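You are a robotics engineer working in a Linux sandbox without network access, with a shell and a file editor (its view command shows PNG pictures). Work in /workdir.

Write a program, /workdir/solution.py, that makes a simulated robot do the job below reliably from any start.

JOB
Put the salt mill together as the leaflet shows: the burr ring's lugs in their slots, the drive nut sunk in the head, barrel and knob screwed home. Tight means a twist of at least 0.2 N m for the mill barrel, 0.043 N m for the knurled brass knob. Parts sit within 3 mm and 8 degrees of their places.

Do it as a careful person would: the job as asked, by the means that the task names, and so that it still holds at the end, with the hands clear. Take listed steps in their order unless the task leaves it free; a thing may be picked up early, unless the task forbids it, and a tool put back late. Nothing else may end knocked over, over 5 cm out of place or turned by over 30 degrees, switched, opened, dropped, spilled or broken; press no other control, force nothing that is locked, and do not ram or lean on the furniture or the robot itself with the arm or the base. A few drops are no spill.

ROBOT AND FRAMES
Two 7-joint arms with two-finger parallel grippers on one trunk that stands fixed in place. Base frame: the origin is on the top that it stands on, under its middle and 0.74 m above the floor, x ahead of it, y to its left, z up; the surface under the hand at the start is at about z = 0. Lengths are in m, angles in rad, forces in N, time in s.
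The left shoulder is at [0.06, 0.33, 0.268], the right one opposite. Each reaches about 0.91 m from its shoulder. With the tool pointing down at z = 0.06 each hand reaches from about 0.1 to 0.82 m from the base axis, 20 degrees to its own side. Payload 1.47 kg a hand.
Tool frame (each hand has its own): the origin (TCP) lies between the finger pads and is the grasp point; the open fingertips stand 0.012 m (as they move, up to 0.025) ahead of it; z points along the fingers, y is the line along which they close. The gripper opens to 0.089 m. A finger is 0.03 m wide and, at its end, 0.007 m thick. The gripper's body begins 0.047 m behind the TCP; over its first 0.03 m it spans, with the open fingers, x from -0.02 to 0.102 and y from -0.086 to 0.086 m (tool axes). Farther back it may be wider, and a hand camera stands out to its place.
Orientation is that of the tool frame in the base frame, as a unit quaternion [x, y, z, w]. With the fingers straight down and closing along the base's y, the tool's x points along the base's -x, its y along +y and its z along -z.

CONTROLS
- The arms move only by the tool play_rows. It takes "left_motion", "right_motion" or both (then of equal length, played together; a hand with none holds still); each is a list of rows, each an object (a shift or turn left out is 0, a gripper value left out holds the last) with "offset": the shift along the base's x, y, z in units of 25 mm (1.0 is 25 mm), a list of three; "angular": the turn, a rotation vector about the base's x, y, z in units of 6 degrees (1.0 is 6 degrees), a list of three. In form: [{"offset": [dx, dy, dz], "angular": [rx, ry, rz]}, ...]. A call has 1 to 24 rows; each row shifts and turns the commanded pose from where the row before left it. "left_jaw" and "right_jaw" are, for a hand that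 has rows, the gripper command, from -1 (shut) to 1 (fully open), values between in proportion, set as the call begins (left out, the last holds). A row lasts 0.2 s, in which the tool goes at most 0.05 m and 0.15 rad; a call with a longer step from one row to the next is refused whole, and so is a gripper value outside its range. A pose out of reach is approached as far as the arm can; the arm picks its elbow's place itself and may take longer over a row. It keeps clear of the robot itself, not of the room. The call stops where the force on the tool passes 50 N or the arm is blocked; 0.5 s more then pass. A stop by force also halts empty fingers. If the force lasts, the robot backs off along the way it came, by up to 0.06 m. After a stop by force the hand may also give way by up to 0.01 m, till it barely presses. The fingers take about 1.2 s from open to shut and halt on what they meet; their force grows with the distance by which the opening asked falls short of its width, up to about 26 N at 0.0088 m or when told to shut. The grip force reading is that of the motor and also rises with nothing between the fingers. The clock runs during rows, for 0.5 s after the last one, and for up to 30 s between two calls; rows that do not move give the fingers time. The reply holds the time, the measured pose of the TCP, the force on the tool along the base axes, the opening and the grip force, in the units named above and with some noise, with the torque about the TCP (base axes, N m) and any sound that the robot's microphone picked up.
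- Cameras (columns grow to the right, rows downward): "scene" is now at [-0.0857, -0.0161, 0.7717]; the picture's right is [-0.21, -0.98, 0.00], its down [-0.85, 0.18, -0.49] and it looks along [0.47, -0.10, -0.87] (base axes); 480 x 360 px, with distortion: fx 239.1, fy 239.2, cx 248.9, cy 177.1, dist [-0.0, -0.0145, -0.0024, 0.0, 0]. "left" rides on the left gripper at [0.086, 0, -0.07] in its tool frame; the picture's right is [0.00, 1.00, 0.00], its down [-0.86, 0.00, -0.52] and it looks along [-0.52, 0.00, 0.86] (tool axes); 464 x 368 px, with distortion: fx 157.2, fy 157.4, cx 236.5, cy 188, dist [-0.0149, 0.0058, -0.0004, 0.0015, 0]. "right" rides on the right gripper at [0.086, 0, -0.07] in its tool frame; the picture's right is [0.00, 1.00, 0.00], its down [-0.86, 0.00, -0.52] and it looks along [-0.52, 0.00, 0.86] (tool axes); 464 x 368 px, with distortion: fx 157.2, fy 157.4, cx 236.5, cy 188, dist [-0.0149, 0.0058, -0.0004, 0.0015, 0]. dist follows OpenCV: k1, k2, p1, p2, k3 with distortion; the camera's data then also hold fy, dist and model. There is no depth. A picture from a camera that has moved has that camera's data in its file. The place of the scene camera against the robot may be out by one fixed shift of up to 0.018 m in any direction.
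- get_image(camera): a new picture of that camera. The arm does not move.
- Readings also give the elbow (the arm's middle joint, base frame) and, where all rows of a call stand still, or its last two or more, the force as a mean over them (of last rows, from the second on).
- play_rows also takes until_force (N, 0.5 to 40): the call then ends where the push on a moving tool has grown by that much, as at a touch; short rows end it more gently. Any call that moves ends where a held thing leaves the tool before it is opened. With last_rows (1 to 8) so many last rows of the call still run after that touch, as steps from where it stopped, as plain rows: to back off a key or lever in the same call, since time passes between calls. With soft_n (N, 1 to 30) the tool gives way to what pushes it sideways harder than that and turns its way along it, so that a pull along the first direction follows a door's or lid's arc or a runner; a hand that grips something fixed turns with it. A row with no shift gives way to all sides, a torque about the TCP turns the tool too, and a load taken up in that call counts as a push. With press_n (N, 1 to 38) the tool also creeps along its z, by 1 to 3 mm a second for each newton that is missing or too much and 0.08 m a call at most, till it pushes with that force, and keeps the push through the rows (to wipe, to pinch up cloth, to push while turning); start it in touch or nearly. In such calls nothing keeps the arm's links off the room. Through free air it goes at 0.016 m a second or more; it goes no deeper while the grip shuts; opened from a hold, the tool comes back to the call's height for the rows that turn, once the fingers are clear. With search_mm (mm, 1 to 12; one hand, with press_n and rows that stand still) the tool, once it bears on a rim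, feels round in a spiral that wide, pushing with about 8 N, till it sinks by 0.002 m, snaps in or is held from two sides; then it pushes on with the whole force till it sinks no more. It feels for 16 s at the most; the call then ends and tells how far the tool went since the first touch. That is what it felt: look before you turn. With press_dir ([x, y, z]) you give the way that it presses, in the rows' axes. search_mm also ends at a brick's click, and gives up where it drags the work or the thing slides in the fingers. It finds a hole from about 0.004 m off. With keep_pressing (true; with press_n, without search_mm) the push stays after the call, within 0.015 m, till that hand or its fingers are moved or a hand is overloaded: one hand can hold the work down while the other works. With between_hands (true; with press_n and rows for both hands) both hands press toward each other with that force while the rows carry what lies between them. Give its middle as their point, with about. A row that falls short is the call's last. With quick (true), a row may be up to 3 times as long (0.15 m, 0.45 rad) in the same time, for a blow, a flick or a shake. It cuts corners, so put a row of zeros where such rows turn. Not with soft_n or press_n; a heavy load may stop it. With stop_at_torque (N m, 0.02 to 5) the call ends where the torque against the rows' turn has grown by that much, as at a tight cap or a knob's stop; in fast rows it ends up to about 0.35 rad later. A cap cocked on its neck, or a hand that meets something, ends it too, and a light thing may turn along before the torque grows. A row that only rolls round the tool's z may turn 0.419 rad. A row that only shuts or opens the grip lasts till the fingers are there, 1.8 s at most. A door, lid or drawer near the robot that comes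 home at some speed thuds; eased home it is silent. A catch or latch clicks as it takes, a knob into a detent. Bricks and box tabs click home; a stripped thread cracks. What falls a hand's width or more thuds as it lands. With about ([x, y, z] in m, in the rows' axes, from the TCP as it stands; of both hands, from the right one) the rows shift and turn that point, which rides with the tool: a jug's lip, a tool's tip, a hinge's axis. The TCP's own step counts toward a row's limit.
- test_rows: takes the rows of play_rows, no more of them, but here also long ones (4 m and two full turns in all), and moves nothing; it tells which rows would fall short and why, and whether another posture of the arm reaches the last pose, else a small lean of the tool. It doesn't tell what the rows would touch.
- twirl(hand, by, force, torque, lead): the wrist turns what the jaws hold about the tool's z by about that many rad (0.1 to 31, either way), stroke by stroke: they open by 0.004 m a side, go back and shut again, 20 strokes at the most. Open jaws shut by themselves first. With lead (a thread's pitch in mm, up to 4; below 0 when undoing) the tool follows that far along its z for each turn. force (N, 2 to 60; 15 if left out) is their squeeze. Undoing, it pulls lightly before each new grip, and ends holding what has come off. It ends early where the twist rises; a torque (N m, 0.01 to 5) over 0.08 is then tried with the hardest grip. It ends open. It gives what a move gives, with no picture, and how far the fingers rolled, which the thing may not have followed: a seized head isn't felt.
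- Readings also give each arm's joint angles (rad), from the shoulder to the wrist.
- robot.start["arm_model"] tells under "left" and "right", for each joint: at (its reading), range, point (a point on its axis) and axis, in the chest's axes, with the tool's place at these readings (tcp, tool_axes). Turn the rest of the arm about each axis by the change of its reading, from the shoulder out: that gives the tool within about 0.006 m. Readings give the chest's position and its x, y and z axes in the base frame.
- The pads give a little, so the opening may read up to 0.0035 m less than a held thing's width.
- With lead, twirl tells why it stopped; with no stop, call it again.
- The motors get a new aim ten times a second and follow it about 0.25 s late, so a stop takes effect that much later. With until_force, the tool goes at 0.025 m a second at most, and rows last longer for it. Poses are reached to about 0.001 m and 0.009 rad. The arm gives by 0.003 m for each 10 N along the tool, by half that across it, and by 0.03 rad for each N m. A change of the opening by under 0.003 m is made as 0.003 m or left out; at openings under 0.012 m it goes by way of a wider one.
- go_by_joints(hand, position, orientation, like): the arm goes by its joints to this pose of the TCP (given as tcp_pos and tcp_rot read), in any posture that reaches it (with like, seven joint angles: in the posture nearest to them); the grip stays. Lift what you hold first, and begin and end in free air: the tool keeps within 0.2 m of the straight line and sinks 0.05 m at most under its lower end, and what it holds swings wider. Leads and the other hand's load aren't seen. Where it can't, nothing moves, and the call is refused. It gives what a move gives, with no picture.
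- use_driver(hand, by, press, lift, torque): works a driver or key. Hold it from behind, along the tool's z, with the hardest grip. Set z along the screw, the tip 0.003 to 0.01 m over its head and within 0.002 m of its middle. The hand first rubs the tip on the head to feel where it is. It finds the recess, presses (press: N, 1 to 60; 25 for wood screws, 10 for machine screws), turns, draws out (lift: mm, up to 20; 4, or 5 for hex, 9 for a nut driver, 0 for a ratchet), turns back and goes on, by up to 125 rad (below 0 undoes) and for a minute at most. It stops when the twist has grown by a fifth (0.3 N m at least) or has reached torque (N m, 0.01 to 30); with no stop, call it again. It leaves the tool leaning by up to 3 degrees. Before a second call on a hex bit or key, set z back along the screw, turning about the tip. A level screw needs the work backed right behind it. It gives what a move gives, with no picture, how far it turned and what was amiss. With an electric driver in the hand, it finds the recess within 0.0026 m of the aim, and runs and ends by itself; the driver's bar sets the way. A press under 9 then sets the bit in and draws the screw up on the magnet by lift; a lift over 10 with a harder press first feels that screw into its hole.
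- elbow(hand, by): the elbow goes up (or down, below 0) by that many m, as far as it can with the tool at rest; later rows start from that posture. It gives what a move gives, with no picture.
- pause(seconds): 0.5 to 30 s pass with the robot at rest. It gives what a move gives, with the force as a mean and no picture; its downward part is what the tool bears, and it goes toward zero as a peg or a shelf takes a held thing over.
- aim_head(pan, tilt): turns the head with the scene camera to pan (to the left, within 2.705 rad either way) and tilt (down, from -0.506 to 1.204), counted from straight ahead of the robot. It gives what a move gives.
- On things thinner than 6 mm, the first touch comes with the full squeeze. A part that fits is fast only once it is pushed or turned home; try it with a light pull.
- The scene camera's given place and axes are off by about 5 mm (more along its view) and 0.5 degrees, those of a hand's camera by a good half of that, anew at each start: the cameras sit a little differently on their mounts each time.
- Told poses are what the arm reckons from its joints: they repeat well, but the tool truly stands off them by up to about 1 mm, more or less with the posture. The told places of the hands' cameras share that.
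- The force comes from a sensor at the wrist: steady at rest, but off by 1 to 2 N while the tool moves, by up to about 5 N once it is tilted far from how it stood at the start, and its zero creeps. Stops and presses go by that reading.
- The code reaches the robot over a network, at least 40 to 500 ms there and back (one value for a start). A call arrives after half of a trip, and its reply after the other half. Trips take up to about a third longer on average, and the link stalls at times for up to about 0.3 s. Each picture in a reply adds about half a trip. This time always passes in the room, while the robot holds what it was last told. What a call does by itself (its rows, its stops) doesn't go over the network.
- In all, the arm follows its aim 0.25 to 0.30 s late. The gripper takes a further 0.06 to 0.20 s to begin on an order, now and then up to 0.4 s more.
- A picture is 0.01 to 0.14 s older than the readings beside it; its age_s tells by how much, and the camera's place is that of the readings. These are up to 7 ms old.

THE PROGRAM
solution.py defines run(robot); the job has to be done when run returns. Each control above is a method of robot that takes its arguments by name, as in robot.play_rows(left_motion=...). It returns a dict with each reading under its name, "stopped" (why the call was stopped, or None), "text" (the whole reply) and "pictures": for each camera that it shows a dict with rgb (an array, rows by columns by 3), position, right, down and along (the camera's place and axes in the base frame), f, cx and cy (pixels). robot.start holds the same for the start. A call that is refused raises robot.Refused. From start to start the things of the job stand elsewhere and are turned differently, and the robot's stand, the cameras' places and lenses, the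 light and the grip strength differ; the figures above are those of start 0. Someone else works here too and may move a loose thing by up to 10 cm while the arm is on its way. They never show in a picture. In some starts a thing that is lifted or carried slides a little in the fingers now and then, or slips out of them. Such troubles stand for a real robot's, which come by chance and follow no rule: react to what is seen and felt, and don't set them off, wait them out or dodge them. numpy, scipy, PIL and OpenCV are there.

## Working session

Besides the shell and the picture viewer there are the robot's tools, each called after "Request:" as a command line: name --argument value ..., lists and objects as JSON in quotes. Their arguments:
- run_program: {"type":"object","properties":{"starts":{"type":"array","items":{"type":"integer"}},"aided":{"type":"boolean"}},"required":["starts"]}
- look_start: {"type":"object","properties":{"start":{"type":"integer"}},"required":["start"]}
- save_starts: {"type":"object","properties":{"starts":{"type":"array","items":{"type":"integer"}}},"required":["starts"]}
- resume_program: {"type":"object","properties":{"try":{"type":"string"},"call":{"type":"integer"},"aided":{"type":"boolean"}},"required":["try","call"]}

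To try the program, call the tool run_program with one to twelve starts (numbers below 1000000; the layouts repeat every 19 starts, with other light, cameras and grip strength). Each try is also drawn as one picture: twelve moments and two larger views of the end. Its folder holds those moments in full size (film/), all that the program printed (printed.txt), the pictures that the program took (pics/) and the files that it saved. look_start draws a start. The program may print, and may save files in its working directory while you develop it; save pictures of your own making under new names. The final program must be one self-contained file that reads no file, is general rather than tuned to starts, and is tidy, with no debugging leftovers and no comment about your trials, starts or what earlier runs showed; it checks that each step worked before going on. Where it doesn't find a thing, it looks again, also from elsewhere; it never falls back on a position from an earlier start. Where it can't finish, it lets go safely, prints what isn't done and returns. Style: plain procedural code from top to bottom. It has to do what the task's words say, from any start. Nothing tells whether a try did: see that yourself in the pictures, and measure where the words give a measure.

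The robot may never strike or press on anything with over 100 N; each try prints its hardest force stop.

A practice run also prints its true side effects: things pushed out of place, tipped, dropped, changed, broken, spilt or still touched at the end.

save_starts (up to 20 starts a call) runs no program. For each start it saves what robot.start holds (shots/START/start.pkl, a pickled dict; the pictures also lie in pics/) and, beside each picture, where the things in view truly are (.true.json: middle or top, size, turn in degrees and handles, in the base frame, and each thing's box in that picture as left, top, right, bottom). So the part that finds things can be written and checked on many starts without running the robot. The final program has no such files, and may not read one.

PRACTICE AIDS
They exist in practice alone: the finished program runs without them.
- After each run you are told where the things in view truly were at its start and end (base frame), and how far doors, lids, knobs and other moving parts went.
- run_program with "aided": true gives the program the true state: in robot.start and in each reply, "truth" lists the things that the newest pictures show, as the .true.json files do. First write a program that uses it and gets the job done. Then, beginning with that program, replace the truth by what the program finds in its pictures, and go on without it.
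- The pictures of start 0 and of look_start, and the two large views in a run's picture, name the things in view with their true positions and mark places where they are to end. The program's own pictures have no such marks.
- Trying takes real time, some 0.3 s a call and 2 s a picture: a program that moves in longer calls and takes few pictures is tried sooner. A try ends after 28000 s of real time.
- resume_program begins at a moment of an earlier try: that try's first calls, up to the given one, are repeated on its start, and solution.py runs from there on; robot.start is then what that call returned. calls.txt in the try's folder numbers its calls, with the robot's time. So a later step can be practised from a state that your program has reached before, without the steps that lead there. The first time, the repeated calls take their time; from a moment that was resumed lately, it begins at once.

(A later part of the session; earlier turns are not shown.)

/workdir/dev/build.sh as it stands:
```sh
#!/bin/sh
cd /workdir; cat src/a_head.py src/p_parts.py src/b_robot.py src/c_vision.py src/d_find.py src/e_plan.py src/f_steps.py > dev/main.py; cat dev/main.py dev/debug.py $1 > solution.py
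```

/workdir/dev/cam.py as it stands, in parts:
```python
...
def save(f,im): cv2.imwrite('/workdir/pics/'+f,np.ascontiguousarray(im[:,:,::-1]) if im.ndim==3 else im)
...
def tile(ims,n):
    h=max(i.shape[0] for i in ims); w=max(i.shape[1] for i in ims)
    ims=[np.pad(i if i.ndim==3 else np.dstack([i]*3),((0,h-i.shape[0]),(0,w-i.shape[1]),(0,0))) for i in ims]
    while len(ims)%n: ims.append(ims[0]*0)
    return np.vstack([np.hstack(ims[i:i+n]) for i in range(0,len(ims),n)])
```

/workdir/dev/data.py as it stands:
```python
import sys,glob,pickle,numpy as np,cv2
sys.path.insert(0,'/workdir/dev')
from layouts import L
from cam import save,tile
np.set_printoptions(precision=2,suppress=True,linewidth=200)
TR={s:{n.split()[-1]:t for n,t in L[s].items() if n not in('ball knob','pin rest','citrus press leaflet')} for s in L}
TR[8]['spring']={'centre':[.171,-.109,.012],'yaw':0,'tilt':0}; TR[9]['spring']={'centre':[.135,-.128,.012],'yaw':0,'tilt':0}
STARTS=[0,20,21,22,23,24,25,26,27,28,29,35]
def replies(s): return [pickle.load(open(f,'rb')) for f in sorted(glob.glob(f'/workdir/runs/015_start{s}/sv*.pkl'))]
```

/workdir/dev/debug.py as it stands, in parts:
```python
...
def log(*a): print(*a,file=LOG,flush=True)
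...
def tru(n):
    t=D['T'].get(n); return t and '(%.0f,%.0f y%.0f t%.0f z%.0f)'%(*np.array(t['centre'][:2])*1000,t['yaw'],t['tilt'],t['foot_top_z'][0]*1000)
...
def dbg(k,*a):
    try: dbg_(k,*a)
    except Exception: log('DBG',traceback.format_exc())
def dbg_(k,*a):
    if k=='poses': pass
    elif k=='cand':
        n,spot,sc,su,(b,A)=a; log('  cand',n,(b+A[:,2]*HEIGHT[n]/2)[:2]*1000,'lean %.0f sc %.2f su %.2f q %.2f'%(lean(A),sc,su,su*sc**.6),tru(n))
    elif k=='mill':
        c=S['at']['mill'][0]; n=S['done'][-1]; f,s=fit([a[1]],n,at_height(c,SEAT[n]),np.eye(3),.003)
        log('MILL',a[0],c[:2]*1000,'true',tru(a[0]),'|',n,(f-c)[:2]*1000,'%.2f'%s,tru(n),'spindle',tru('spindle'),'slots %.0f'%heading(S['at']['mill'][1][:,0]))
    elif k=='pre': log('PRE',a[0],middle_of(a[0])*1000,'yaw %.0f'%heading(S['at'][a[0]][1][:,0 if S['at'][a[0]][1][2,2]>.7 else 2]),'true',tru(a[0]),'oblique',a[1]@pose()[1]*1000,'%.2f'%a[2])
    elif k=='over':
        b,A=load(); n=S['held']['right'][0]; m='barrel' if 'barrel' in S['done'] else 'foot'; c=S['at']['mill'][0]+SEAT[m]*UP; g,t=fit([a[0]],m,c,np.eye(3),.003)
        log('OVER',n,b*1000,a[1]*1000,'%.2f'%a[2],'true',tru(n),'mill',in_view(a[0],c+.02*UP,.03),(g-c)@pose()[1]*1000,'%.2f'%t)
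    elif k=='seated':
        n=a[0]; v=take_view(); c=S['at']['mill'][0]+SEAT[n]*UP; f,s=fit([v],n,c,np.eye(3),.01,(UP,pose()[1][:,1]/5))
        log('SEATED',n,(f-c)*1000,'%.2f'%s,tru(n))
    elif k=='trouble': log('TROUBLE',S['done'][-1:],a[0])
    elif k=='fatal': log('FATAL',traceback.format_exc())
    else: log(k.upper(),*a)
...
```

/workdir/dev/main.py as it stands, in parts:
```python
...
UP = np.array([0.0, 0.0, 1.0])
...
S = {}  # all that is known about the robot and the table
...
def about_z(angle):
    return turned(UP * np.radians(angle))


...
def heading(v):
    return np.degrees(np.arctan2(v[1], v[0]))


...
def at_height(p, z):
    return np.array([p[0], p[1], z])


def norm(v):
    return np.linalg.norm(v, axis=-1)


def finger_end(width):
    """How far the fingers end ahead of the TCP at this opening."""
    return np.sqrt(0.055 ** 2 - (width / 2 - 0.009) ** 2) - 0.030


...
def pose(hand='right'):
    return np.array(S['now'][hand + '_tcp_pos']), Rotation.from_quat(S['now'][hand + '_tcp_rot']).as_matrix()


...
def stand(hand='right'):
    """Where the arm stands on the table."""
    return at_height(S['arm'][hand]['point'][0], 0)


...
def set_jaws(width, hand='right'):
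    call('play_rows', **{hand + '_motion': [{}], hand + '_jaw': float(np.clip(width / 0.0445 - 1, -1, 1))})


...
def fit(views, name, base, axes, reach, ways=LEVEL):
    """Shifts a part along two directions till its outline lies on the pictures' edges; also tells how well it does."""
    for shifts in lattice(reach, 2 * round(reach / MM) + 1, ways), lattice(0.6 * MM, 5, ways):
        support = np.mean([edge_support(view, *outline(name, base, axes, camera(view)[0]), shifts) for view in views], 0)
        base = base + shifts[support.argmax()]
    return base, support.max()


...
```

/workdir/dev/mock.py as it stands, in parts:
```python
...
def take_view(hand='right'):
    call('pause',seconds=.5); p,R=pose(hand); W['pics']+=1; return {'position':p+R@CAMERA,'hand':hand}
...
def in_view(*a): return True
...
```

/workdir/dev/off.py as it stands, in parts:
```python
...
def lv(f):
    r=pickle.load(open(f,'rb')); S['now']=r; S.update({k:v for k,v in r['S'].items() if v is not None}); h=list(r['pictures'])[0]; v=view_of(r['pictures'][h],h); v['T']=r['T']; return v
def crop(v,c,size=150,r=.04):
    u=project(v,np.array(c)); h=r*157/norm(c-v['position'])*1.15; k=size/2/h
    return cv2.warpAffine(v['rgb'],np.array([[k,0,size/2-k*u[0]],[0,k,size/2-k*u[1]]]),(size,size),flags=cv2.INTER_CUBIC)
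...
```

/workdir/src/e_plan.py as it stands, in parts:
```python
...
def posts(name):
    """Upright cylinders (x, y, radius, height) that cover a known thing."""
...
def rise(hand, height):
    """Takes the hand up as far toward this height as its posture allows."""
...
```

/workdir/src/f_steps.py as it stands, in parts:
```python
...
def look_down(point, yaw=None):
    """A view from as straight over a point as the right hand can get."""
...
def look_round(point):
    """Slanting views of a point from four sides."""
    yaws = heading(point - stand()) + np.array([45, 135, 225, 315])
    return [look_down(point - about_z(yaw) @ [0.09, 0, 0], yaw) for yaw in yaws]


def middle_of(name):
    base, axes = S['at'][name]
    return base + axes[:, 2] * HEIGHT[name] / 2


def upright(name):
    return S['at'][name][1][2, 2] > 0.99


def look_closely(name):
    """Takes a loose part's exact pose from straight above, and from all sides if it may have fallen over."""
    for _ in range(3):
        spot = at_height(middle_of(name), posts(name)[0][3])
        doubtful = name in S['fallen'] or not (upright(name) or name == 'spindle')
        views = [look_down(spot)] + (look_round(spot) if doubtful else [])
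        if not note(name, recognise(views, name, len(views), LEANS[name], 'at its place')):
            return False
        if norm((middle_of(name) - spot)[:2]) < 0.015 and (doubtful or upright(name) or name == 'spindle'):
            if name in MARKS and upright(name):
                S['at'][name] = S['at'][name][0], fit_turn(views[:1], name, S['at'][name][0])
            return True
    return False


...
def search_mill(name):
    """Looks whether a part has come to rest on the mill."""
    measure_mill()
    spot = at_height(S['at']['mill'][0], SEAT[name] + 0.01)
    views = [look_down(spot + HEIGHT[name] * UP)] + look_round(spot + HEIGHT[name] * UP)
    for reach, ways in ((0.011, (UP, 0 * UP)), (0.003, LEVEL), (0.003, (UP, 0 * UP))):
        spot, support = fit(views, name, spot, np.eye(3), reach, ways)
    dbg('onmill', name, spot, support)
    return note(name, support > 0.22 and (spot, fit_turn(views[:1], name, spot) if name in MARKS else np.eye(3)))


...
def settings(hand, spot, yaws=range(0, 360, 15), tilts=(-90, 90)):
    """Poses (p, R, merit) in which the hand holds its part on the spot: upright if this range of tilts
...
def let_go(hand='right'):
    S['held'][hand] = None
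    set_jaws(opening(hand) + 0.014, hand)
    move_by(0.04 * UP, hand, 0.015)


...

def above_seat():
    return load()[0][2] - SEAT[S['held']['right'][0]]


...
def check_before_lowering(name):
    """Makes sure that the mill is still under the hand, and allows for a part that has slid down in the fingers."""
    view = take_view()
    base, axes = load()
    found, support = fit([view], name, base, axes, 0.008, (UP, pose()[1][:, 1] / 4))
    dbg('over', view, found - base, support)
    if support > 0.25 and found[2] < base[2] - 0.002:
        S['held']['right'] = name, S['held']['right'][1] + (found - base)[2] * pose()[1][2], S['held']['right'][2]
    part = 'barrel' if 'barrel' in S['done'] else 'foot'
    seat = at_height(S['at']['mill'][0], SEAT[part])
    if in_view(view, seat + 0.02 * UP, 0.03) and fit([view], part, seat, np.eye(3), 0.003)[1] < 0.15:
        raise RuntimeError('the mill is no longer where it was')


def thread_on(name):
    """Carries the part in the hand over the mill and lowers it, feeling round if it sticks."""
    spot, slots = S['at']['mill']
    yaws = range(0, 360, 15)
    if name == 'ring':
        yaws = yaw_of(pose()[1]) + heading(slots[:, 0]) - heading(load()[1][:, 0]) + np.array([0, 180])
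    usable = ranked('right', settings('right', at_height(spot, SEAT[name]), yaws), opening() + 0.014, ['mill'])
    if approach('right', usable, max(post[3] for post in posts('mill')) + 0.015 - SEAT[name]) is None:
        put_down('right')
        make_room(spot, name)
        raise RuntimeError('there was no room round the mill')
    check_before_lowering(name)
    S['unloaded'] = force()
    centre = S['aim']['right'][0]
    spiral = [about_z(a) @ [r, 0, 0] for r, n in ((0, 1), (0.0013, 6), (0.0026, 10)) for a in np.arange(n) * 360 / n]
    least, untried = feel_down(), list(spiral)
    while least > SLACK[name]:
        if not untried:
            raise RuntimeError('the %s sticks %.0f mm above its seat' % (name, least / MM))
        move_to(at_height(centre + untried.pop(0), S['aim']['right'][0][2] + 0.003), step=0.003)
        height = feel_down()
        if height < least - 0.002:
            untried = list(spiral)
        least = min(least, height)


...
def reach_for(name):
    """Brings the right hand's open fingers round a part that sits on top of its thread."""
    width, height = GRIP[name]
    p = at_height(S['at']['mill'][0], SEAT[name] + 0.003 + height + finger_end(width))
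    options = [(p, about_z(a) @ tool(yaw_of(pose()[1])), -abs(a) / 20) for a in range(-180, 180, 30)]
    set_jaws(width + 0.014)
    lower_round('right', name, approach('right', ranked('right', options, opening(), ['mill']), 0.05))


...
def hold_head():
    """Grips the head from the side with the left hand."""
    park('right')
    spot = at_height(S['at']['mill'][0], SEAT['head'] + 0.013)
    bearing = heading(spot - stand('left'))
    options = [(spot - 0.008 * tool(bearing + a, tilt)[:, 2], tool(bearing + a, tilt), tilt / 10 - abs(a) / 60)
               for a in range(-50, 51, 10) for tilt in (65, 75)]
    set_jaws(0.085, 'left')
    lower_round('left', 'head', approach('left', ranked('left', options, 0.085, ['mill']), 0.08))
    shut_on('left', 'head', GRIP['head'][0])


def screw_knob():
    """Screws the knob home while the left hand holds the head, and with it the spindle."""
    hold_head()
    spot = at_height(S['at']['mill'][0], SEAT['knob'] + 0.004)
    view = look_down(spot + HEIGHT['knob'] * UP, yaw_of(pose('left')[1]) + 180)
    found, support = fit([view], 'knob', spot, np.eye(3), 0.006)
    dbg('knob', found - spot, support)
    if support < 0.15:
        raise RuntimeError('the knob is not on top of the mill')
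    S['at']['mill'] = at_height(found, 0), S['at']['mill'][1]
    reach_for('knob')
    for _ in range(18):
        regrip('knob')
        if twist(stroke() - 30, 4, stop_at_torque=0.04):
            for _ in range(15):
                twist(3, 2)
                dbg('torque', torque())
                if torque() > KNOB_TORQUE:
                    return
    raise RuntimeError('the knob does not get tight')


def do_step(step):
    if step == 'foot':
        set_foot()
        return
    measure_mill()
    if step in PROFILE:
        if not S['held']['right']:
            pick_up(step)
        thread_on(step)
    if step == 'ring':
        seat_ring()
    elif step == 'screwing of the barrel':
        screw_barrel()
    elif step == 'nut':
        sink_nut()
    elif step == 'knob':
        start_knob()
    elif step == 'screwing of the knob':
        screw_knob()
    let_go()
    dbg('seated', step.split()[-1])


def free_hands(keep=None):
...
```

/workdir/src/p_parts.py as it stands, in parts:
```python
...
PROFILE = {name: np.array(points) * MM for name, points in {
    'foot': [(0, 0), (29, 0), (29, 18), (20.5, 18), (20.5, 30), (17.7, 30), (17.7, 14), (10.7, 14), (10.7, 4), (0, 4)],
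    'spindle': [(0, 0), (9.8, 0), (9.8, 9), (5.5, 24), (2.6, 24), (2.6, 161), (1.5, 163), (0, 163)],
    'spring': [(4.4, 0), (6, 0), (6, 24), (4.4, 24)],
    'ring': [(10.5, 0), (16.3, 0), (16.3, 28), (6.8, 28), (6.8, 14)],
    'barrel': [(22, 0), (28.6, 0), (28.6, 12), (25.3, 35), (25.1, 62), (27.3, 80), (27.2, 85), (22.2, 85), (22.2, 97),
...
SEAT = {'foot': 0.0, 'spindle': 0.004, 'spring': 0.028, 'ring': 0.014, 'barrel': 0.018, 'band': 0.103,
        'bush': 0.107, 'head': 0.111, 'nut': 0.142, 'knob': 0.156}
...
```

```bash
cd /workdir; cat dev/mock.py dev/m.sh; ls dev runs
```

```text
"""kinematic mock: python dev/mock.py seed0 seed1 [trouble level] [-v]"""
exec(open('/workdir/dev/off.py').read())
import traceback,collections
st=pickle.load(open('/workdir/shots/0/start.pkl','rb'))
VERB='-v' in sys.argv
HS={int(f.split('start')[1][:-4])%19:f for f in glob.glob('/workdir/dev/H/H_*.pkl')}
class Refused(Exception): pass
W={}
def say(*a):
    W['ev'].append(' '.join(map(str,a)))
    if VERB: print('   ',*a)
def mid(n): b,A=W['P'][n]; return b+A[:,2]*HEIGHT[n]/2
def free_at(n,c):
    i,j=((c[:2]-GRID[0,0,:2])/.006).astype(int)
    if not(.08<c[0]<.6 and -.65<c[1]<.3): return False
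    k=int(max(RADIUS[n],HEIGHT[n]/2)/.006)+2
    if W['H0'][max(i-k,0):i+k,max(j-k,0):j+k].max()>0: return False
    if any(norm((W['rest'][0]+k*W['rest'][1][:,2]-c)[:2])<.024+max(RADIUS[n],HEIGHT[n]/2) for k in np.linspace(-.05,.16,12)): return False
    return all(norm((mid(m)-c)[:2])>RADIUS[m]+max(RADIUS[n],HEIGHT[n]/2)+.005 for m in W['P'] if m!=n and m!='spindle')
def scatter(n,reach,fall):
    g=W['g']
    for _ in range(200):
        c=at_height(mid(n),0)+about_z(g.uniform(0,360))@[g.uniform(0.02,reach),0,0]
        if free_at(n,c): break
    else: return
    if fall:
        lean=g.choice(LEANS[n]) if n!='spindle' else 93; A=leaning(g.uniform(0,360),lean)
        W['P'][n]=at_height(c-A[:,2]*HEIGHT[n]/2,lowest_point(n,A)),A; say('FELL',n,lean,c[:2]*1000)
    else: b,A=W['P'][n]; W['P'][n]=b+at_height(c-mid(n),0),A; say('MOVED',n,c[:2]*1000)
def on_mill(n): return n!='foot' and norm((W['P'][n][0]-W['P']['foot'][0])[:2])<.004
def floor(n):
    b,A=W['P'][n]
    if not on_mill(n): return lowest_point(n,A)
    t=W['turn'][n]
    return SEAT[n]+{'barrel':max(0,.0042*(1-t/750)),'nut':.0107 if t<70 else .005 if t<130 else 0,'knob':max(0,.0057*(1-t/2700))}.get(n,0)
class Robot:
    Refused=Refused
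    def reply(s,stopped=None,text=''):
        r={'stopped':stopped,'text':text,'chest position':st['chest position'],'time':W['t']}
        for h in HANDS:
            p,R=W['pose'][h]
            r.update({h+'_tcp_pos':list(p),h+'_tcp_rot':list(Rotation.from_matrix(R).as_quat()),h+'_joint angles':list(W['q'][h]),h+'_width':W['w'][h],h+'_wrist_force':[0,0,W['F'] if h=='right' else 0],h+'_moment':[0,0,W['M']]})
        W['n']+=1; W['t']+=.8
        return r
    def pause(s,seconds): W['t']+=seconds-.5; return s.reply()
    def place(s,h,p,R):
        n=W['held'][h]; turn=wrapped(yaw_of(W['pose'][h][1])-yaw_of(R)); W['pose'][h]=p,R; W['cmd'][h]=p,R; W['F']=0
        if n:
            n,b,A=n; W['P'][n]=p+R@b,R@A
            if h=='left' and on_mill(n): return
            d=floor(n)-W['P'][n][0][2]
            if on_mill(n) and d>-.004:
                W['turn'][n]=t=max(0,W['turn'][n]+(abs(turn) if n=='nut' else turn))
                if n=='knob' and not W['held']['left']: W['turn'][n]=t=min(t,2700)
                W['M']=min(.35,max(0,t-750)*.03) if n=='barrel' else max(0,t-2720)*.005 if n=='knob' else 0
                d=floor(n)-W['P'][n][0][2]
            if d>0: W['F']=d/.00055; W['pose'][h]=p+d*UP,R; W['P'][n]=p+d*UP+R@b,R@A
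            if d<-.02 and W['slip'] is not None and not on_mill(n):
                W['slip']-=1
                if W['slip']<0: W['slip']=None; W['held'][h]=None; W['w'][h]=0; scatter(n,.03-d,True); return 'the held thing left the tool'
    def walk(s,h,rows):
        p,R=W['cmd'][h]
        for r in rows:
            p=p+np.array(r.get('offset',[0,0,0]))*.025; R=turned(np.radians(np.array(r.get('angular',[0,0,0]))*6))@R; yield p,R
    def play_rows(s,until_force=None,stop_at_torque=None,**a):
        h='left' if 'left_motion' in a else 'right'; rows=a[h+'_motion']; assert 1<=len(rows)<=24
        for r in rows:
            w=np.radians(np.array(r.get('angular',[0,0,0]))*6); z=W['cmd'][h][1][:,2]
            assert norm(np.array(r.get('offset',[0,0,0])))<=2 and (norm(w)<=.15 or norm(np.cross(w,z))<.01 and norm(w)<.419),r
        if h+'_jaw' in a:
            w=(a[h+'_jaw']+1)*.0445; p,R=W['pose'][h]; W['t']+=1
            if W['held'][h] and w>W['w'][h]:
                n=W['held'][h][0]; W['held'][h]=None; b,A=W['P'][n]; W['M']=W['F']=0; W['pose'][h]=W['cmd'][h]
                if b[2]-floor(n)>.01: say('DROPPED',n,b[2]-floor(n))
                if not on_mill(n):
                    l=np.degrees(np.arccos(np.clip(A[2,2],-1,1))); k=min(LEANS[n],key=lambda x:abs(x-l)) if n!='spindle' else 93
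                    if abs(k-l)>6: say('set',n,'at lean %.0f'%l)
                    A=leaning(heading(A[:,2] if k%180 else A[:,0]),k)
                W['P'][n]=b,A; W['P'][n]=at_height(W['P']['foot'][0] if on_mill(n) else b,floor(n)),A
            if w==0 and not W['held'][h]:
                c=p+R[:,2]*.015
                def dist(n): b,A=W['P'][n]; k=np.clip((c-b)@A[:,2],0,HEIGHT[n]); return norm(b+k*A[:,2]-c)-RADIUS[n]*.3
                n=min(W['P'],key=dist)
                if dist(n)<.015:
                    b,A=W['P'][n]; W['held'][h]=n,(b-p)@R*[1,0,1],R.T@A; w=(GRIP if A[2,2]>.9 else BELLY)[n][0]
                    W['slip']=W['g'].integers(6) if W['g'].random()<W['level'] and not on_mill(n) else None
            W['w'][h]=w
        F0=W['F']; M0=W['M']
        for p,R in list(s.walk(h,rows)):
            q=inverse(h,p,R,W['q'][h]); W['t']+=.2
            if q is None: say('OUT OF REACH',h,p,[f.name for f in traceback.extract_stack()][-8:-2]); return s.reply(None,'out of reach')
            W['q'][h]=q; why=s.place(h,p,R)
            if why: return s.reply(why)
            if until_force and W['F']-F0>until_force or stop_at_torque and W['M']-M0>stop_at_torque:
                W['cmd'][h]=W['pose'][h]; W['F']=0; return s.reply('as much as was asked')
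        return s.reply()
    def test_rows(s,**a):
        h='left' if 'left_motion' in a else 'right'; q=W['q'][h]; last=W['cmd'][h]; W['t']+=.3
        for g in s.walk(h,a[h+'_motion']):
            for p,R in straight(last,g):
                q=inverse(h,p,R,q) if q is not None else None
            last=g
        return {'text':'every row' if q is not None else 'another posture' if inverse(h,*last) is not None else 'no clear posture'}
    def go_by_joints(s,hand,position,orientation,like):
        q=np.array(like); q0=W['q'][hand]; W['t']+=abs(q-q0).max()/.7
        for k in np.linspace(q0,q,5)[1:]:
            W['q'][hand]=k; why=s.place(hand,*forward(hand,k)[:2])
            if why: return s.reply(why)
        s.place(hand,np.array(position),Rotation.from_quat(orientation).as_matrix())
        return s.reply()
def take_view(hand='right'):
    call('pause',seconds=.5); p,R=pose(hand); W['pics']+=1; return {'position':p+R@CAMERA,'hand':hand}
def table_colour(v): return 0
def calibrate(v,p,r): return p
def height_map(v): return W['H0'].copy()
def in_view(*a): return True
def recognise(views,name,count,leans,where=''):
    b,A=W['P'][name]
    if where=='at its place' and norm((S['at']['mill' if name in S['done'] else name][0]-b)[:2])>.04: return None
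    if on_mill(name) and name not in S['done']: return None
    if min(norm((v['position']-b)[:2]) for v in views)>.2: return None
    return b+W['g'].normal(0,.0004,3)*[1,1,0],(A if abs(A[2,2])<.99 else leaning(0,0 if A[2,2]>0 else 180))
def fit(views,name,base,axes,reach,ways=LEVEL):
    ways=np.array(ways); d=W['P'][name][0]-base; k=np.clip(np.linalg.lstsq(ways.T,d,rcond=None)[0],-reach,reach)
    return base+k@ways,.4 if norm((k@ways-d)*[1,1,.5])<.003 else .1
def fit_turn(v,n,b): return about_z(heading(W['P'][n][1][:,0])%MARKS[n][0])
def dbg(k,*a):
    if k=='trouble': say('trouble',*a)
    if k=="fatal": say(traceback.format_exc()[-300:])
for fn in ('fetch','make_room','search_table'):
    def wrap(*a,f=globals()[fn],fn=fn):
        r=f(*a); say(fn,a[-1] if fn!='search_table' else a[0],'' if r is None else r); return r
    globals()[fn]=wrap
_take=take
def take(h,n,u):
    if h=='left': say('LEFT takes',n)
    if u and W['g'].random()<W['level']/2 and n!='spindle': scatter(n,.1,False)
    return _take(h,n,u)
_print=print
def trial(seed,level):
    lay=sorted(HS)[seed%len(HS)]; T=TR[lay]; W.clear(); S.clear()
    W.update(g=np.random.default_rng(seed),level=level,ev=[],t=0,n=0,pics=0,F=0,M=0,slip=None,held=dict.fromkeys(HANDS),w=dict.fromkeys(HANDS,.089),turn=collections.Counter(),H0=pickle.load(open(HS[lay],'rb')))
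    S['now']=st; W['pose']={h:pose(h) for h in HANDS}; W['cmd']=dict(W['pose']); W['q']={h:joints(h) for h in HANDS}; W['P']={}
    for n in PROFILE:
        t=T[n]; c=np.array(t['centre'])
        A=leaning(heading(c-T['rest']['centre']),90) if n=='spindle' else leaning(t['yaw'],t['tilt'])
        W['P'][n]=at_height(c-A[:,2]*HEIGHT[n]/2,REST_HEIGHT if n=='spindle' else lowest_point(n,A)),A
    W['rest']=W['P']['spindle']
    r=Robot(); r.start=st; out=[]; t0=time.time()
    globals()['print']=lambda *a:(out.append(' '.join(map(str,a))),VERB and _print(*a))
    try: run(r)
    except Exception: out.append(traceback.format_exc()[-900:])
    globals()['print']=_print
    ok='assembled' in out[-1]
    ev=list(dict.fromkeys(W['ev'][::-1]))[::-1]
    print(seed,'L%d'%lay,'OK' if ok else 'FAIL','t%.0f'%W['t'],'; '.join([e for e in ev if e.startswith(('FELL','MOVED'))][-2:]+[e[-150:] for e in ev[-2:]] if not ok else ev if level==0 else [e for e in ev if e.startswith(('OUT','DROP','trouble')) and 'left the tool' not in e and 'no longer' not in e]).replace('\n',' '),out[-1][-300:] if 'Error' in out[-1] else '',flush=True)
    if not ok:
        H=S['heights']*100; im=cv2.applyColorMap(np.uint8(np.clip(H*9,0,255)),cv2.COLORMAP_JET); im[H==0]=255
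        im=cv2.resize(im,None,fx=1.5,fy=1.5,interpolation=cv2.INTER_NEAREST); cur=(list(PROFILE)+['mill'])[len(S['done'])]
        for n in S['at']:
            for x,y,r,h in posts(n): cv2.circle(im,(int((y+.76)/.004),int((x+.04)/.004)),int(r/.004),(0,0,255) if n==cur else (0,160,0) if n=='mill' else (0,0,0),-1 if n in(cur,'mill') else 1)
        if cur in S['at']: b,A=S['at'][cur]; cv2.line(im,*[(int((p[1]+.76)/.004),int((p[0]+.04)/.004)) for p in(b,b+A[:,2]*(HEIGHT[cur]+.06))],(255,0,255),1) if cur!='mill' else 0
        im=im[::-1,::-1].copy(); cv2.putText(im,'%d %s'%(seed,cur),(150,185),0,.5,(0,0,0)); cv2.imwrite('/tmp/fail_%03d.png'%seed,im)
if __name__=='__main__':
    for seed in range(int(sys.argv[1]),int(sys.argv[2])): trial(seed,float(sys.argv[3]))
#!/bin/sh
cd /workdir; rm -f /tmp/fail_*; export OMP_NUM_THREADS=1; m=$(( ($1+$2)/2 )); python dev/mock.py $1 $m $3 > /tmp/a.txt & python dev/mock.py $m $2 $3 > /tmp/b.txt; wait; cat /tmp/a.txt /tmp/b.txt | grep -v "OK t[0-9]* *$" | cut -c1-${4:-230}; cat /tmp/a.txt /tmp/b.txt | grep -c " OK "
python -c "
import sys,glob,cv2; sys.path.insert(0,'dev')
from cam import save,tile
f=sorted(glob.glob('/tmp/fail_*'))[:16]
if f: save('v.png',tile([cv2.imread(x)[...,::-1] for x in f],4))"
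dev:
H
S21.pkl
S22.pkl
S25.pkl
S28.pkl
base0.py
base1.py
build.sh
cam.py
data.py
debug.py
kin.py
layouts.py
layouts.txt
leaf.py
m.sh
main.py
md.py
mock.py
mounts.pkl
off.py
plan_test.py
sheet.py
survey_run.py
t1.py
t2.py
t3.py
t4.py
t5.py
t6.py
t7.py
t8.py
v1.py
v2.py
v3.py
v4.py
x17.py

runs:
002_start1
003_start0
004_start0
005_start0
006_start0
007_start0
008_start16
008_start2
008_start7
008_start8
009_start0
010_start0
011_start0
012_start0
013_start0
014_start0
015_start0
015_start20
015_start21
015_start22
015_start23
015_start24
015_start25
015_start26
015_start27
015_start28
015_start29
015_start35
016_start0
016_start21
016_start23
016_start25
017_start21
017_start23
017_start24
017_start25
017_start26
017_start27
017_start28
017_start30
017_start31
017_start32
017_start33
017_start34
018_start0
018_start20
018_start21
018_start22
018_start26
018_start30
```

```bash
cd /workdir; cat dev/off.py; cat dev/t8.py; ls runs/018_start0 | head -100 | tr '\n' ' '; grep -h "OVER" runs/018_start0/log.txt runs/018_start26/log.txt
```

```text
import sys; sys.path.insert(0,'/workdir/dev')
from data import *
import time,os
for f in ('a_head','p_parts','b_robot','c_vision','d_find','e_plan','f_steps'): exec(compile(open(f'/workdir/src/{f}.py').read(),f,'exec'))
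def views_of(s):
    S['mount']={h:np.zeros(6) for h in HANDS}; V=[]
    D=[]
    for r in replies(s): S['now']=r; V.append(view_of(r['pictures']['right'],'right')); p,R=pose(); D.append(r['pictures']['right']['position']-p-R@[.086,0,-.07]); V[-1]['position']=r['pictures']['right']['position']
    for v in V: v['position']=v['position']-np.mean(D,0)
    return V
def truth(s,n): return at_height(TR[s%19][n]['centre'],0)
def overlay(v,n,b,A=np.eye(3),size=200,half=None):
    P,T=outline(n,b,A,camera(v)[0]); uv=project(v,P); c=(uv.min(0)+uv.max(0))/2; h=half or np.ptp(uv,axis=0).max()*.6+4; k=size/2/h
    im=cv2.warpAffine(v['rgb'],np.array([[k,0,size/2-k*c[0]],[0,k,size/2-k*c[1]]]),(size,size),flags=cv2.INTER_CUBIC)
    for u in ((uv-c)*k+size/2).round().astype(int):
        if 0<=u.min() and u.max()<size: im[u[1],u[0]]=(0,255,255)
    return im
def dbg(*a): pass
def lv(f):
    r=pickle.load(open(f,'rb')); S['now']=r; S.update({k:v for k,v in r['S'].items() if v is not None}); h=list(r['pictures'])[0]; v=view_of(r['pictures'][h],h); v['T']=r['T']; return v
def crop(v,c,size=150,r=.04):
    u=project(v,np.array(c)); h=r*157/norm(c-v['position'])*1.15; k=size/2/h
    return cv2.warpAffine(v['rgb'],np.array([[k,0,size/2-k*u[0]],[0,k,size/2-k*u[1]]]),(size,size),flags=cv2.INTER_CUBIC)
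def cases(runs):
    for d in runs:
        fs=sorted(glob.glob(d+'/*closeups.pkl'))
        for l in open(d+'/log.txt'):
            if l.startswith('CLOSE'):
                _,n,k=l.split()[:3]; g=[f for f in fs if 0<int(f.split('/')[-1][:4])-int(k)<25][:3]
                if len(g)==3: yield d,n,g
def shots(run,kinds=('look_closely','take')):
    """(name, kind, file) for upright parts under the hand"""
    for f in sorted(glob.glob(f'/workdir/runs/{run}/0*.pkl')):
        k=f.split('/')[-1][:-4].split('_',2)[2]
        if k in kinds:
            v=lv(f); p=pose(v['hand'])[0] if k=='take' else v['position']
            n=min([n for n in PROFILE if n in v['T']],key=lambda n:norm(p[:2]-v['T'][n]['centre'][:2]))
            if v['T'][n]['tilt']==0 and norm(p[:2]-v['T'][n]['centre'][:2])<.02 and n not in S['done']: yield n,k,v
exec(open('/workdir/dev/off.py').read())
ims=[]
def dbg(k,*a):
    if k=='poses':
        out=[]
        for s,d,l,p in a[1][::-1]:
            if not any(l==m and abs(wrapped(d-e,180))<25 for _,e,m in out): out.append((s,d,l))
        print('  ',' | '.join('%d/%.0f %.2f'%(l,d,s) for s,d,l in out[:4]),end=' ')
    if k=='cand': print('sc %.2f'%a[2],end=' ')
for d in sorted(glob.glob('/workdir/runs/018_*')):
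    V=[lv(f) for f in sorted(glob.glob(d+'/*_2_look_[cr]*.pkl'))]; K=[f[-9:-4] for f in sorted(glob.glob(d+'/*_2_look_[cr]*.pkl'))]
    for i,k in enumerate(K):
        if k=='osely':
            W=V[i:i+5] if K[i+1:i+2]==['round'] else V[i:i+1]; t=W[0]['T']['spring']
            if norm(W[0]['position'][:2]-t['centre'][:2])>.03: continue
            S['at']={'spring':(at_height(t['centre'],0),np.eye(3))}; S['fallen']=set(); S['done']=[]
            for X in [W]+([W[:1]] if len(W)>1 else []):
                print(d[-2:],len(X),t['tilt'],(t['yaw']+90)%180,end='')
                r=recognise(X,'spring',5,(0,90),'at its place'); print(r and 'err %.1f'%(norm((r[0]+r[1][:,2]*.012-t['centre'])[:2])*1000))
                if len(X)>1: ims+=[overlay(v,'spring',*r,130,24) for v in X]
save('v.png',tile(ims[:15],5))
0009_0_overview.pkl 0012_0_overview.pkl 0015_0_overview.pkl 0018_0_overview.pkl 0021_0_overview.pkl 0024_0_overview.pkl 0027_0_overview.pkl 0030_0_overview.pkl 0033_0_overview.pkl 0036_0_overview.pkl 0039_0_overview.pkl 0042_0_overview.pkl 0050_0_look_closely.pkl 0057_0_take.pkl 0075_0_look_closely.pkl 0081_1_measure_mill.pkl 0087_1_look_closely.pkl 0094_1_take.pkl 0105_1_check_before_lowering.pkl 0110_1_dbg_.pkl 0118_2_measure_mill.pkl 0126_2_look_closely.pkl 0133_2_take.pkl 0144_2_check_before_lowering.pkl 0152_2_dbg_.pkl 0160_3_measure_mill.pkl 0168_3_look_closely.pkl 0177_3_take.pkl 0188_3_check_before_lowering.pkl 0196_3_dbg_.pkl 0204_4_measure_mill.pkl 0212_4_look_closely.pkl 0222_4_take.pkl 0240_4_look_closely.pkl 0247_4_take.pkl 0258_4_check_before_lowering.pkl 0266_4_dbg_.pkl 0272_5_measure_mill.pkl 0311_5_dbg_.pkl 0319_5_measure_mill.pkl 0325_5_look_closely.pkl 0332_5_take.pkl 0343_5_check_before_lowering.pkl 0349_5_dbg_.pkl 0355_6_measure_mill.pkl 0363_6_look_closely.pkl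 0370_6_take.pkl 0381_6_check_before_lowering.pkl 0389_6_dbg_.pkl 0395_7_measure_mill.pkl 0403_7_look_closely.pkl 0410_7_take.pkl 0421_7_check_before_lowering.pkl 0427_7_dbg_.pkl 0433_8_measure_mill.pkl 0441_8_look_closely.pkl 0448_8_take.pkl 0459_8_check_before_lowering.pkl 0474_8_dbg_.pkl 0482_9_measure_mill.pkl 0488_9_look_closely.pkl 0497_9_take.pkl 0508_9_check_before_lowering.pkl 0518_9_dbg_.pkl 0526_10_measure_mill.pkl 0546_10_screw_knob.pkl 0616_10_dbg_.pkl calls.txt film film.png log.txt pics printed.txt solution.py OVER spindle [ 300.46 -171.49   45.45] [ 0.76  0.76 -0.3 ] 0.58 true (300,-171 y-45 t0 z45) mill False [0.34 2.13 1.22] 0.13
OVER spring [ 300.76 -169.57  182.07] [-0.13  0.22  1.  ] 0.51 true (301,-169 y-138 t0 z182) mill True [-0.44 -1.02  0.34] 0.51
OVER ring [ 299.69 -170.59  181.93] [-0.    0.17  0.  ] 0.48 true (301,-171 y1 t0 z182) mill True [-0.23 -0.7   0.18] 0.55
OVER barrel [ 300.24 -170.12  181.9 ] [ 0.13 -0.22  1.3 ] 0.55 true (299,-171 y77 t0 z182) mill True [-0.61 -0.35 -0.  ] 0.49
OVER band [ 298.5  -169.64  182.  ] [ 0.13 -0.22  1.  ] 0.60 true (298,-170 y54 t0 z182) mill True [-0.09  0.76 -0.  ] 0.44
OVER bush [ 298.7  -169.74  181.8 ] [ 0.25 -0.43  0.3 ] 0.66 true (299,-169 y74 t0 z182) mill True [0. 0. 0.] 0.48
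OVER head [ 298.93 -169.52  182.4 ] [ 0.29 -0.5   0.3 ] 0.62 true (299,-169 y-113 t0 z182) mill True [ 1.26 -0.77 -0.  ] 0.40
OVER nut [ 298.75 -169.95  182.2 ] [ 0.25 -0.43  1.  ] 0.59 true (299,-170 y120 t0 z182) mill True [-0.36 -1.37 -0.  ] 0.18
OVER knob [ 298.77 -170.43  182.2 ] [ 0.07 -0.13  0.3 ] 0.45 true (298,-171 y-125 t0 z182) mill True [-0.22 -1.63 -0.  ] 0.18
OVER spindle [ 439.85 -132.27   45.14] [ 0.56 -0.32  1.3 ] 0.57 true (440,-132 y60 t0 z46) mill False [ 0.61  0.02 -1.88] 0.54
OVER spring [ 439.66 -131.69  181.8 ] [ 1.86 -1.08 -5.  ] 0.33 true (440,-132 y164 t0 z182) mill True [ 0.12  0.26 -0.09] 0.54
OVER ring [ 439.09 -131.43  181.6 ] [-0.    0.42  1.  ] 0.54 true (439,-131 y45 t0 z182) mill True [-0.    1.3   0.01] 0.48
OVER barrel [ 439.61 -131.42  181.9 ] [ 0.13 -0.22  2.  ] 0.54 true (439,-131 y58 t1 z182) mill True [-1.28 -0.39  0.  ] 0.49
OVER band [ 437.97 -133.43  182.2 ] [ 0.2  -0.35  1.3 ] 0.59 true (438,-133 y-77 t0 z182) mill True [-0.46 -0.61 -0.  ] 0.48
OVER band [ 437.91 -134.42  182.3 ] [ 0.09 -0.15  1.  ] 0.59 true (438,-134 y-78 t0 z182) mill True [-0.92 -1.   -0.  ] 0.48
OVER band [ 436.13 -134.81  181.8 ] [ 0.12 -0.22  1.3 ] 0.60 true (437,-134 y-79 t0 z182) mill True [-0.98 -0.91 -0.  ] 0.47
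OVER bush [ 436.66 -134.75  181.9 ] [ 0.25 -0.43  1.  ] 0.65 true (437,-134 y108 t0 z182) mill True [-0.72 -0.76  0.  ] 0.52
OVER head [ 437.27 -135.3   182.1 ] [ 0.29 -0.5   1.  ] 0.59 true (437,-135 y-29 t0 z182) mill True [ 0.44 -1.36  0.01] 0.41
OVER nut [ 435.83 -137.2   181.8 ] [ 0.09 -0.15  1.3 ] 0.61 true (436,-137 y60 t0 z182) mill True [ 1.71 -0.98  0.01] 0.18
OVER knob [ 436.61 -135.22  182.2 ] [ 0.38 -0.65 -0.3 ] 0.42 true (437,-135 y-20 t0 z182) mill True [ 2.39 -0.93  0.  ] 0.21
```

```bash
cd /workdir; cat > /tmp/a.py <<'E'
exec(open('/workdir/dev/off.py').read())
for f in sorted(glob.glob('/workdir/runs/018_*/*_[89]_check*.pkl')):
    v=lv(f); seat=at_height(S['at']['mill'][0],SEAT['head']); g,s=fit([v],'head',seat,np.eye(3),.003)
    print(f[-40:],in_view(v,seat+.02*UP,.03),(g-seat)*1000,s,[round(fit([v],'head',seat+about_z(a)@[.02,0,0],np.eye(3),.003)[1],2) for a in range(0,360,60)])
for f in sorted(glob.glob('/workdir/runs/01[678]_*/*_look_closely*.pkl')):
    try: v=lv(f)
    except Exception as e: continue
    t=v['T'].get('spring')
    if t and norm(v['position'][:2]-t['centre'][:2])<.02 and t['foot_top_z'][0]<.002:
        print(f[-40:],t['tilt'],fit([v],'spring',at_height(t['centre'],0),np.eye(3),.008)[1])
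E
python /tmp/a.py
```

```text
_start0/0459_8_check_before_lowering.pkl False [-0.7  0.4  0. ] 0.4577665048687678 [np.float64(0.09), np.float64(0.09), np.float64(0.09), np.float64(0.15), np.float64(0.16), np.float64(0.08)]
_start0/0508_9_check_before_lowering.pkl False [-2.  -1.3  0. ] 0.4412542219255328 [np.float64(0.1), np.float64(0.08), np.float64(0.08), np.float64(0.11), np.float64(0.12), np.float64(0.08)]
start26/0794_8_check_before_lowering.pkl False [0. 0. 0.] 0.5091512287602576 [np.float64(0.09), np.float64(0.09), np.float64(0.1), np.float64(0.17), np.float64(0.13), np.float64(0.08)]
start26/0851_9_check_before_lowering.pkl True [-1. -1.  0.] 0.4372090318591131 [np.float64(0.1), np.float64(0.1), np.float64(0.09), np.float64(0.13), np.float64(0.14), np.float64(0.08)]
/runs/018_start0/0126_2_look_closely.pkl 0 0.7051904792661627
runs/018_start20/0136_2_look_closely.pkl 0 0.6233175539239355
runs/018_start20/0210_2_look_closely.pkl 90 0.24452097814473517
runs/018_start21/0115_2_look_closely.pkl 90 0.2792487085785581
runs/018_start21/0234_2_look_closely.pkl 90 0.2903816217406729
runs/018_start21/0399_2_look_closely.pkl 90 0.29845679120105606
runs/018_start22/0128_2_look_closely.pkl 0 0.6515103015593262
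runs/018_start26/0126_2_look_closely.pkl 0 0.6746742094411634
runs/018_start30/0111_2_look_closely.pkl 0 0.7051949037973674
```

```bash
cd /workdir; grep -h "SEATED" runs/018_start*/log.txt | sort | cut -c1-90; cat > /tmp/a.py <<'E'
exec(open('/workdir/dev/off.py').read())
ims=[]
for f in sorted(glob.glob('/workdir/runs/018_*/*_2_dbg_.pkl')):
    v=lv(f); seat=at_height(S['at']['mill'][0],SEAT['spring']); ims.append(crop(v,seat+.012*UP,200,.035))
for f in sorted(glob.glob('/workdir/runs/018_*/*_1_dbg_.pkl')):
    v=lv(f); ims.append(cv2.resize(v['rgb'],(200,200)))
save('v.png',tile(ims,6))
E
python /tmp/a.py
```

```text
SEATED band [ 0.06 -0.06  3.7 ] 0.49 (372,18 y-102 t0 z103)
SEATED band [-0.47  0.81  7.  ] 0.54 (436,-134 y-80 t5 z103)
SEATED band [-0.99  0.99  2.6 ] 0.47 (321,-30 y35 t0 z103)
SEATED band [-1.5  1.5 -2. ] 0.41 (430,41 y-165 t0 z103)
SEATED band [0.  0.  3.3] 0.48 (299,-169 y54 t0 z103)
SEATED barrel [-0.09  0.08  5.  ] 0.42 (373,15 y166 t0 z22)
SEATED barrel [-0.16  0.28  5.7 ] 0.49 (439,-131 y59 t0 z22)
SEATED barrel [-0.18  0.18  4.7 ] 0.41 (320,-30 y145 t0 z22)
SEATED barrel [-0.28  0.28  3.7 ] 0.35 (431,41 y31 t0 z22)
SEATED barrel [-0.6  -0.28 -0.3 ] 0.37 (436,-133 y27 t0 z18)
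SEATED barrel [-0.61 -0.96  0.99] 0.36 (431,41 y-33 t0 z18)
SEATED barrel [-0.69 -0.73 -0.3 ] 0.37 (298,-169 y51 t0 z18)
SEATED barrel [-0.71  0.52 -0.31] 0.40 (373,18 y12 t0 z18)
SEATED barrel [-1.01 -1.56  1.69] 0.39 (321,-31 y-63 t0 z18)
SEATED barrel [0.  0.  4.3] 0.44 (300,-170 y77 t0 z22)
SEATED bush [ 0.13 -0.23  0.3 ] 0.46 (299,-169 y74 t0 z107)
SEATED bush [ 0.17 -0.3   1.  ] 0.44 (437,-135 y108 t0 z107)
SEATED head [ 0.13 -0.23  1.  ] 0.52 (437,-135 y-30 t0 z111)
SEATED head [-0.04  0.07  0.7 ] 0.47 (299,-170 y-114 t0 z111)
SEATED knob [ 0.07 -0.39 -0.3 ] 0.57 (300,-171 y-23 t0 z157)
SEATED knob [ 0.26 -0.61  1.  ] 0.55 (435,-136 y97 t0 z157)
SEATED knob [-0.31  0.08  6.3 ] 0.41 (436,-135 y-152 t0 z161)
SEATED knob [-1.32 -0.24  4.3 ] 0.47 (299,-171 y126 t0 z161)
SEATED nut [0.  0.  0.7] 0.46 (299,-170 y20 t0 z142)
SEATED nut [1.03 0.86 1.  ] 0.47 (436,-135 y160 t0 z142)
SEATED ring [ 0.   0.  -0.3] 0.31 (320,-30 y43 t0 z14)
SEATED ring [ 0.32 -0.01 -0.4 ] 0.29 (431,41 y179 t0 z14)
SEATED ring [ 0.72 -0.08  0.3 ] 0.38 (374,15 y85 t0 z14)
SEATED ring [-0.   -1.14 -1.  ] 0.34 (301,-170 y1 t0 z14)
SEATED ring [-0.   0.8  0. ] 0.38 (440,-131 y45 t0 z14)
SEATED spindle [ 0.14  0.14 -0.  ] 0.37 (373,15 y-45 t0 z4)
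SEATED spindle [ 0.52 -0.3   0.3 ] 0.64 (440,-131 y59 t0 z4)
SEATED spindle [-0.12 -0.07  0.7 ] 0.36 (373,-38 y-60 t0 z4)
SEATED spindle [-0.13 -0.22 -0.  ] 0.40 (320,-30 y-30 t0 z4)
SEATED spindle [-0.33 -0.09  1.7 ] 0.47 (429,40 y-75 t0 z4)
SEATED spindle [0.56 0.57 1.  ] 0.34 (300,-171 y-45 t0 z4)
SEATED spring [ 0.12 -0.07 -4.4 ] 0.30 (440,-132 y159 t0 z28)
SEATED spring [ 0.64 -0.17 -9.  ] 0.33 (431,40 y-150 t180 z28)
SEATED spring [-0.04  0.04  0.  ] 0.35 (373,15 y46 t0 z28)
SEATED spring [-0.1   0.17 -5.7 ] 0.35 (301,-169 y-138 t0 z28)
SEATED spring [-0.28  0.28  0.3 ] 0.30 (321,-30 y178 t0 z28)
```

View /workdir/pics/v.png

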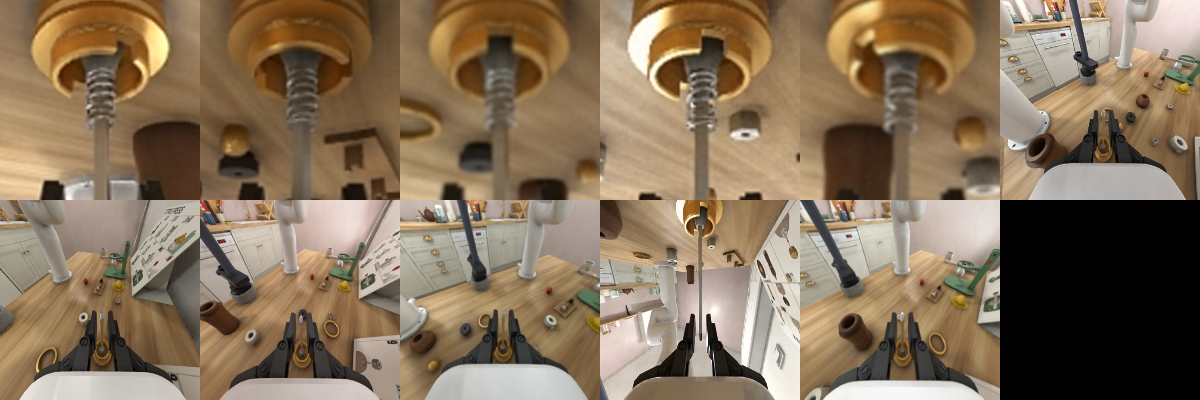

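```bash
cd /workdir; python - <<'E'
f='src/f_steps.py'; s=open(f).read()
def rep(a,b):
    global s
    assert s.count(a)==1,(s.count(a),a); s=s.replace(a,b)
rep('''    yaws = heading(point - stand()) + np.array([45, 135, 225, 315])
    return [look_down(point - about_z(yaw) @ [0.09, 0, 0], yaw) for yaw in yaws]''','''    rise('right', 0.2)
    set_jaws(0.075)
    yaws = heading(point - stand()) + np.array([45, 135, 225, 315])
    return [look_down(point - about_z(yaw) @ [0.08, 0, 0], yaw) for yaw in yaws]''')
rep('''    for _ in range(3):
        spot = at_height(middle_of(name), posts(name)[0][3])
        doubtful = name in S['fallen'] or not (upright(name) or name == 'spindle')
        views = [look_down(spot)] + (look_round(spot) if doubtful else [])
''','''    for _ in range(3):
        spot = at_height(middle_of(name), posts(name)[0][3])
        views = [look_down(spot)]
        doubtful = (name in S['fallen'] or not (upright(name) or name == 'spindle')
                    or name == 'spring' and fit(views, name, *S['at'][name], 0.008)[1] < 0.45)
        if doubtful:
            views += look_round(spot)
''')
rep('''    if support > 0.25 and found[2]''','''    if support > 0.38 and found[2]''')
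rep('''    part = 'barrel' if 'barrel' in S['done'] else 'foot'
    seat = at_height(S['at']['mill'][0], SEAT[part])
    if in_view(view, seat + 0.02 * UP, 0.03) and fit([view], part, seat, np.eye(3), 0.003)[1] < 0.15:
        raise RuntimeError('the mill is no longer where it was')
''','''    last = [part for part in S['done'] if part in ('foot', 'barrel', 'head')][-1]
    if name != 'spindle' and fit([view], last, seat(last), np.eye(3), 0.003)[1] < 0.22:
        raise RuntimeError('the mill is no longer where it was')


def check_seated(name):
    """Makes sure that a part has stayed on the mill after the fingers have left it."""
    found, support = fit([take_view()], name, seat(name), np.eye(3), 0.008, (UP, pose()[1][:, 1] / 4))
    dbg('seated', name, found - seat(name), support)
    if support < 0.18:
        S['fallen'].add(name)
        raise RuntimeError('the %s has not stayed on the mill' % name)
''')
rep('''def above_seat():''','''def seat(name):
    return at_height(S['at']['mill'][0], SEAT[name])


def above_seat():''')
rep('''    spot = at_height(S['at']['mill'][0], SEAT[name] + 0.01)''','''    spot = seat(name) + 0.01 * UP''')
rep('''settings('right', at_height(spot, SEAT[name]), yaws)''','''settings('right', seat(name), yaws)''')
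rep('''    p = at_height(S['at']['mill'][0], SEAT[name] + 0.003 + height + finger_end(width))''','''    p = seat(name) + (0.003 + height + finger_end(width)) * UP''')
rep('''    spot = at_height(S['at']['mill'][0], SEAT['head'] + 0.013)''','''    spot = seat('head') + 0.013 * UP''')
rep('''    spot = at_height(S['at']['mill'][0], SEAT['knob'] + 0.004)''','''    spot = seat('knob') + 0.004 * UP''')
rep('''    let_go()
    dbg('seated', step.split()[-1])
''','''    let_go()
    if step in PROFILE:
        check_seated(step)
''')
open(f,'w').write(s)
f='dev/debug.py'; s=open(f).read()
rep('''        n=a[0]; v=take_view(); c=S['at']['mill'][0]+SEAT[n]*UP; f,s=fit([v],n,c,np.eye(3),.01,(UP,pose()[1][:,1]/5))
        log('SEATED',n,(f-c)*1000,'%.2f'%s,tru(n))''','''        log('SEATED',a[0],a[1]*1000,'%.2f'%a[2],tru(a[0]))''')
rep("m='barrel' if 'barrel' in S['done'] else 'foot'","m=[x for x in S['done'] if x in('foot','barrel','head')][-1]")
open(f,'w').write(s)
E
sh dev/build.sh; time sh dev/m.sh 0 13 0 300; time sh dev/m.sh 100 140 0.1
```

```text
0 L0 OK t1003 fetch foot True; fetch barrel True 
1 L2 OK t1078 fetch spring False; fetch band True; make_room spring ; set spring at lean 7; fetch spring True 
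2 L4 OK t952 fetch foot True 
3 L5 OK t967 fetch foot True 
4 L6 OK t968 fetch foot True 
5 L7 OK t1096 fetch foot True; fetch barrel True; fetch band True; fetch bush True 
6 L8 OK t1038 fetch foot True; fetch bush True; fetch knob True 
7 L9 OK t981 fetch foot True 
9 L12 OK t1040 fetch foot True; fetch barrel True; fetch head True 
10 L13 OK t1066 fetch foot True; fetch spring True; fetch bush True 
11 L14 OK t977 fetch foot True 
12 L15 OK t1020 fetch foot True; fetch barrel True 
13
105 L2 FAIL t852 MOVED spring [455.86  77.34]; search_table spring True; trouble the grip on the spring failed 
129 L15 FAIL t1054 FELL band 0 [ 267.18 -177.75]; FELL band 90 [ 236.59 -143.19]; fetch band False; trouble the hands cannot get at the band 
136 L8 FAIL t960 FELL foot 125 [175.86 -64.8 ]; fetch spring False; trouble the hands cannot get at the foot 
37
real	1m22.969s
user	2m33.497s
sys	0m0.568s

real	6m25.561s
user	12m13.859s
sys	0m4.382s
```

```bash
cd /workdir; python dev/mock.py 105 106 0.1 -v | head -40
```

```text
spindle: the held thing left the tool
    trouble the held thing left the tool
    search_table spindle True
    fetch spring False
    fetch band True
    make_room spring 
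    MOVED spring [455.86  77.34]
spring: the spring is no longer where it was
    trouble the spring is no longer where it was
    search_table spring True
spring: the grip on the spring failed
    trouble the grip on the spring failed
spring: the grip on the spring failed
    trouble the grip on the spring failed
spring: the grip on the spring failed
    trouble the grip on the spring failed
spring: the grip on the spring failed
    trouble the grip on the spring failed
spring: the grip on the spring failed
    trouble the grip on the spring failed
Not done: spring, ring, barrel, screwing of the barrel, band, bush, head, nut, knob, screwing of the knob
105 L2 FAIL t852 MOVED spring [455.86  77.34]; search_table spring True; trouble the grip on the spring failed 
```

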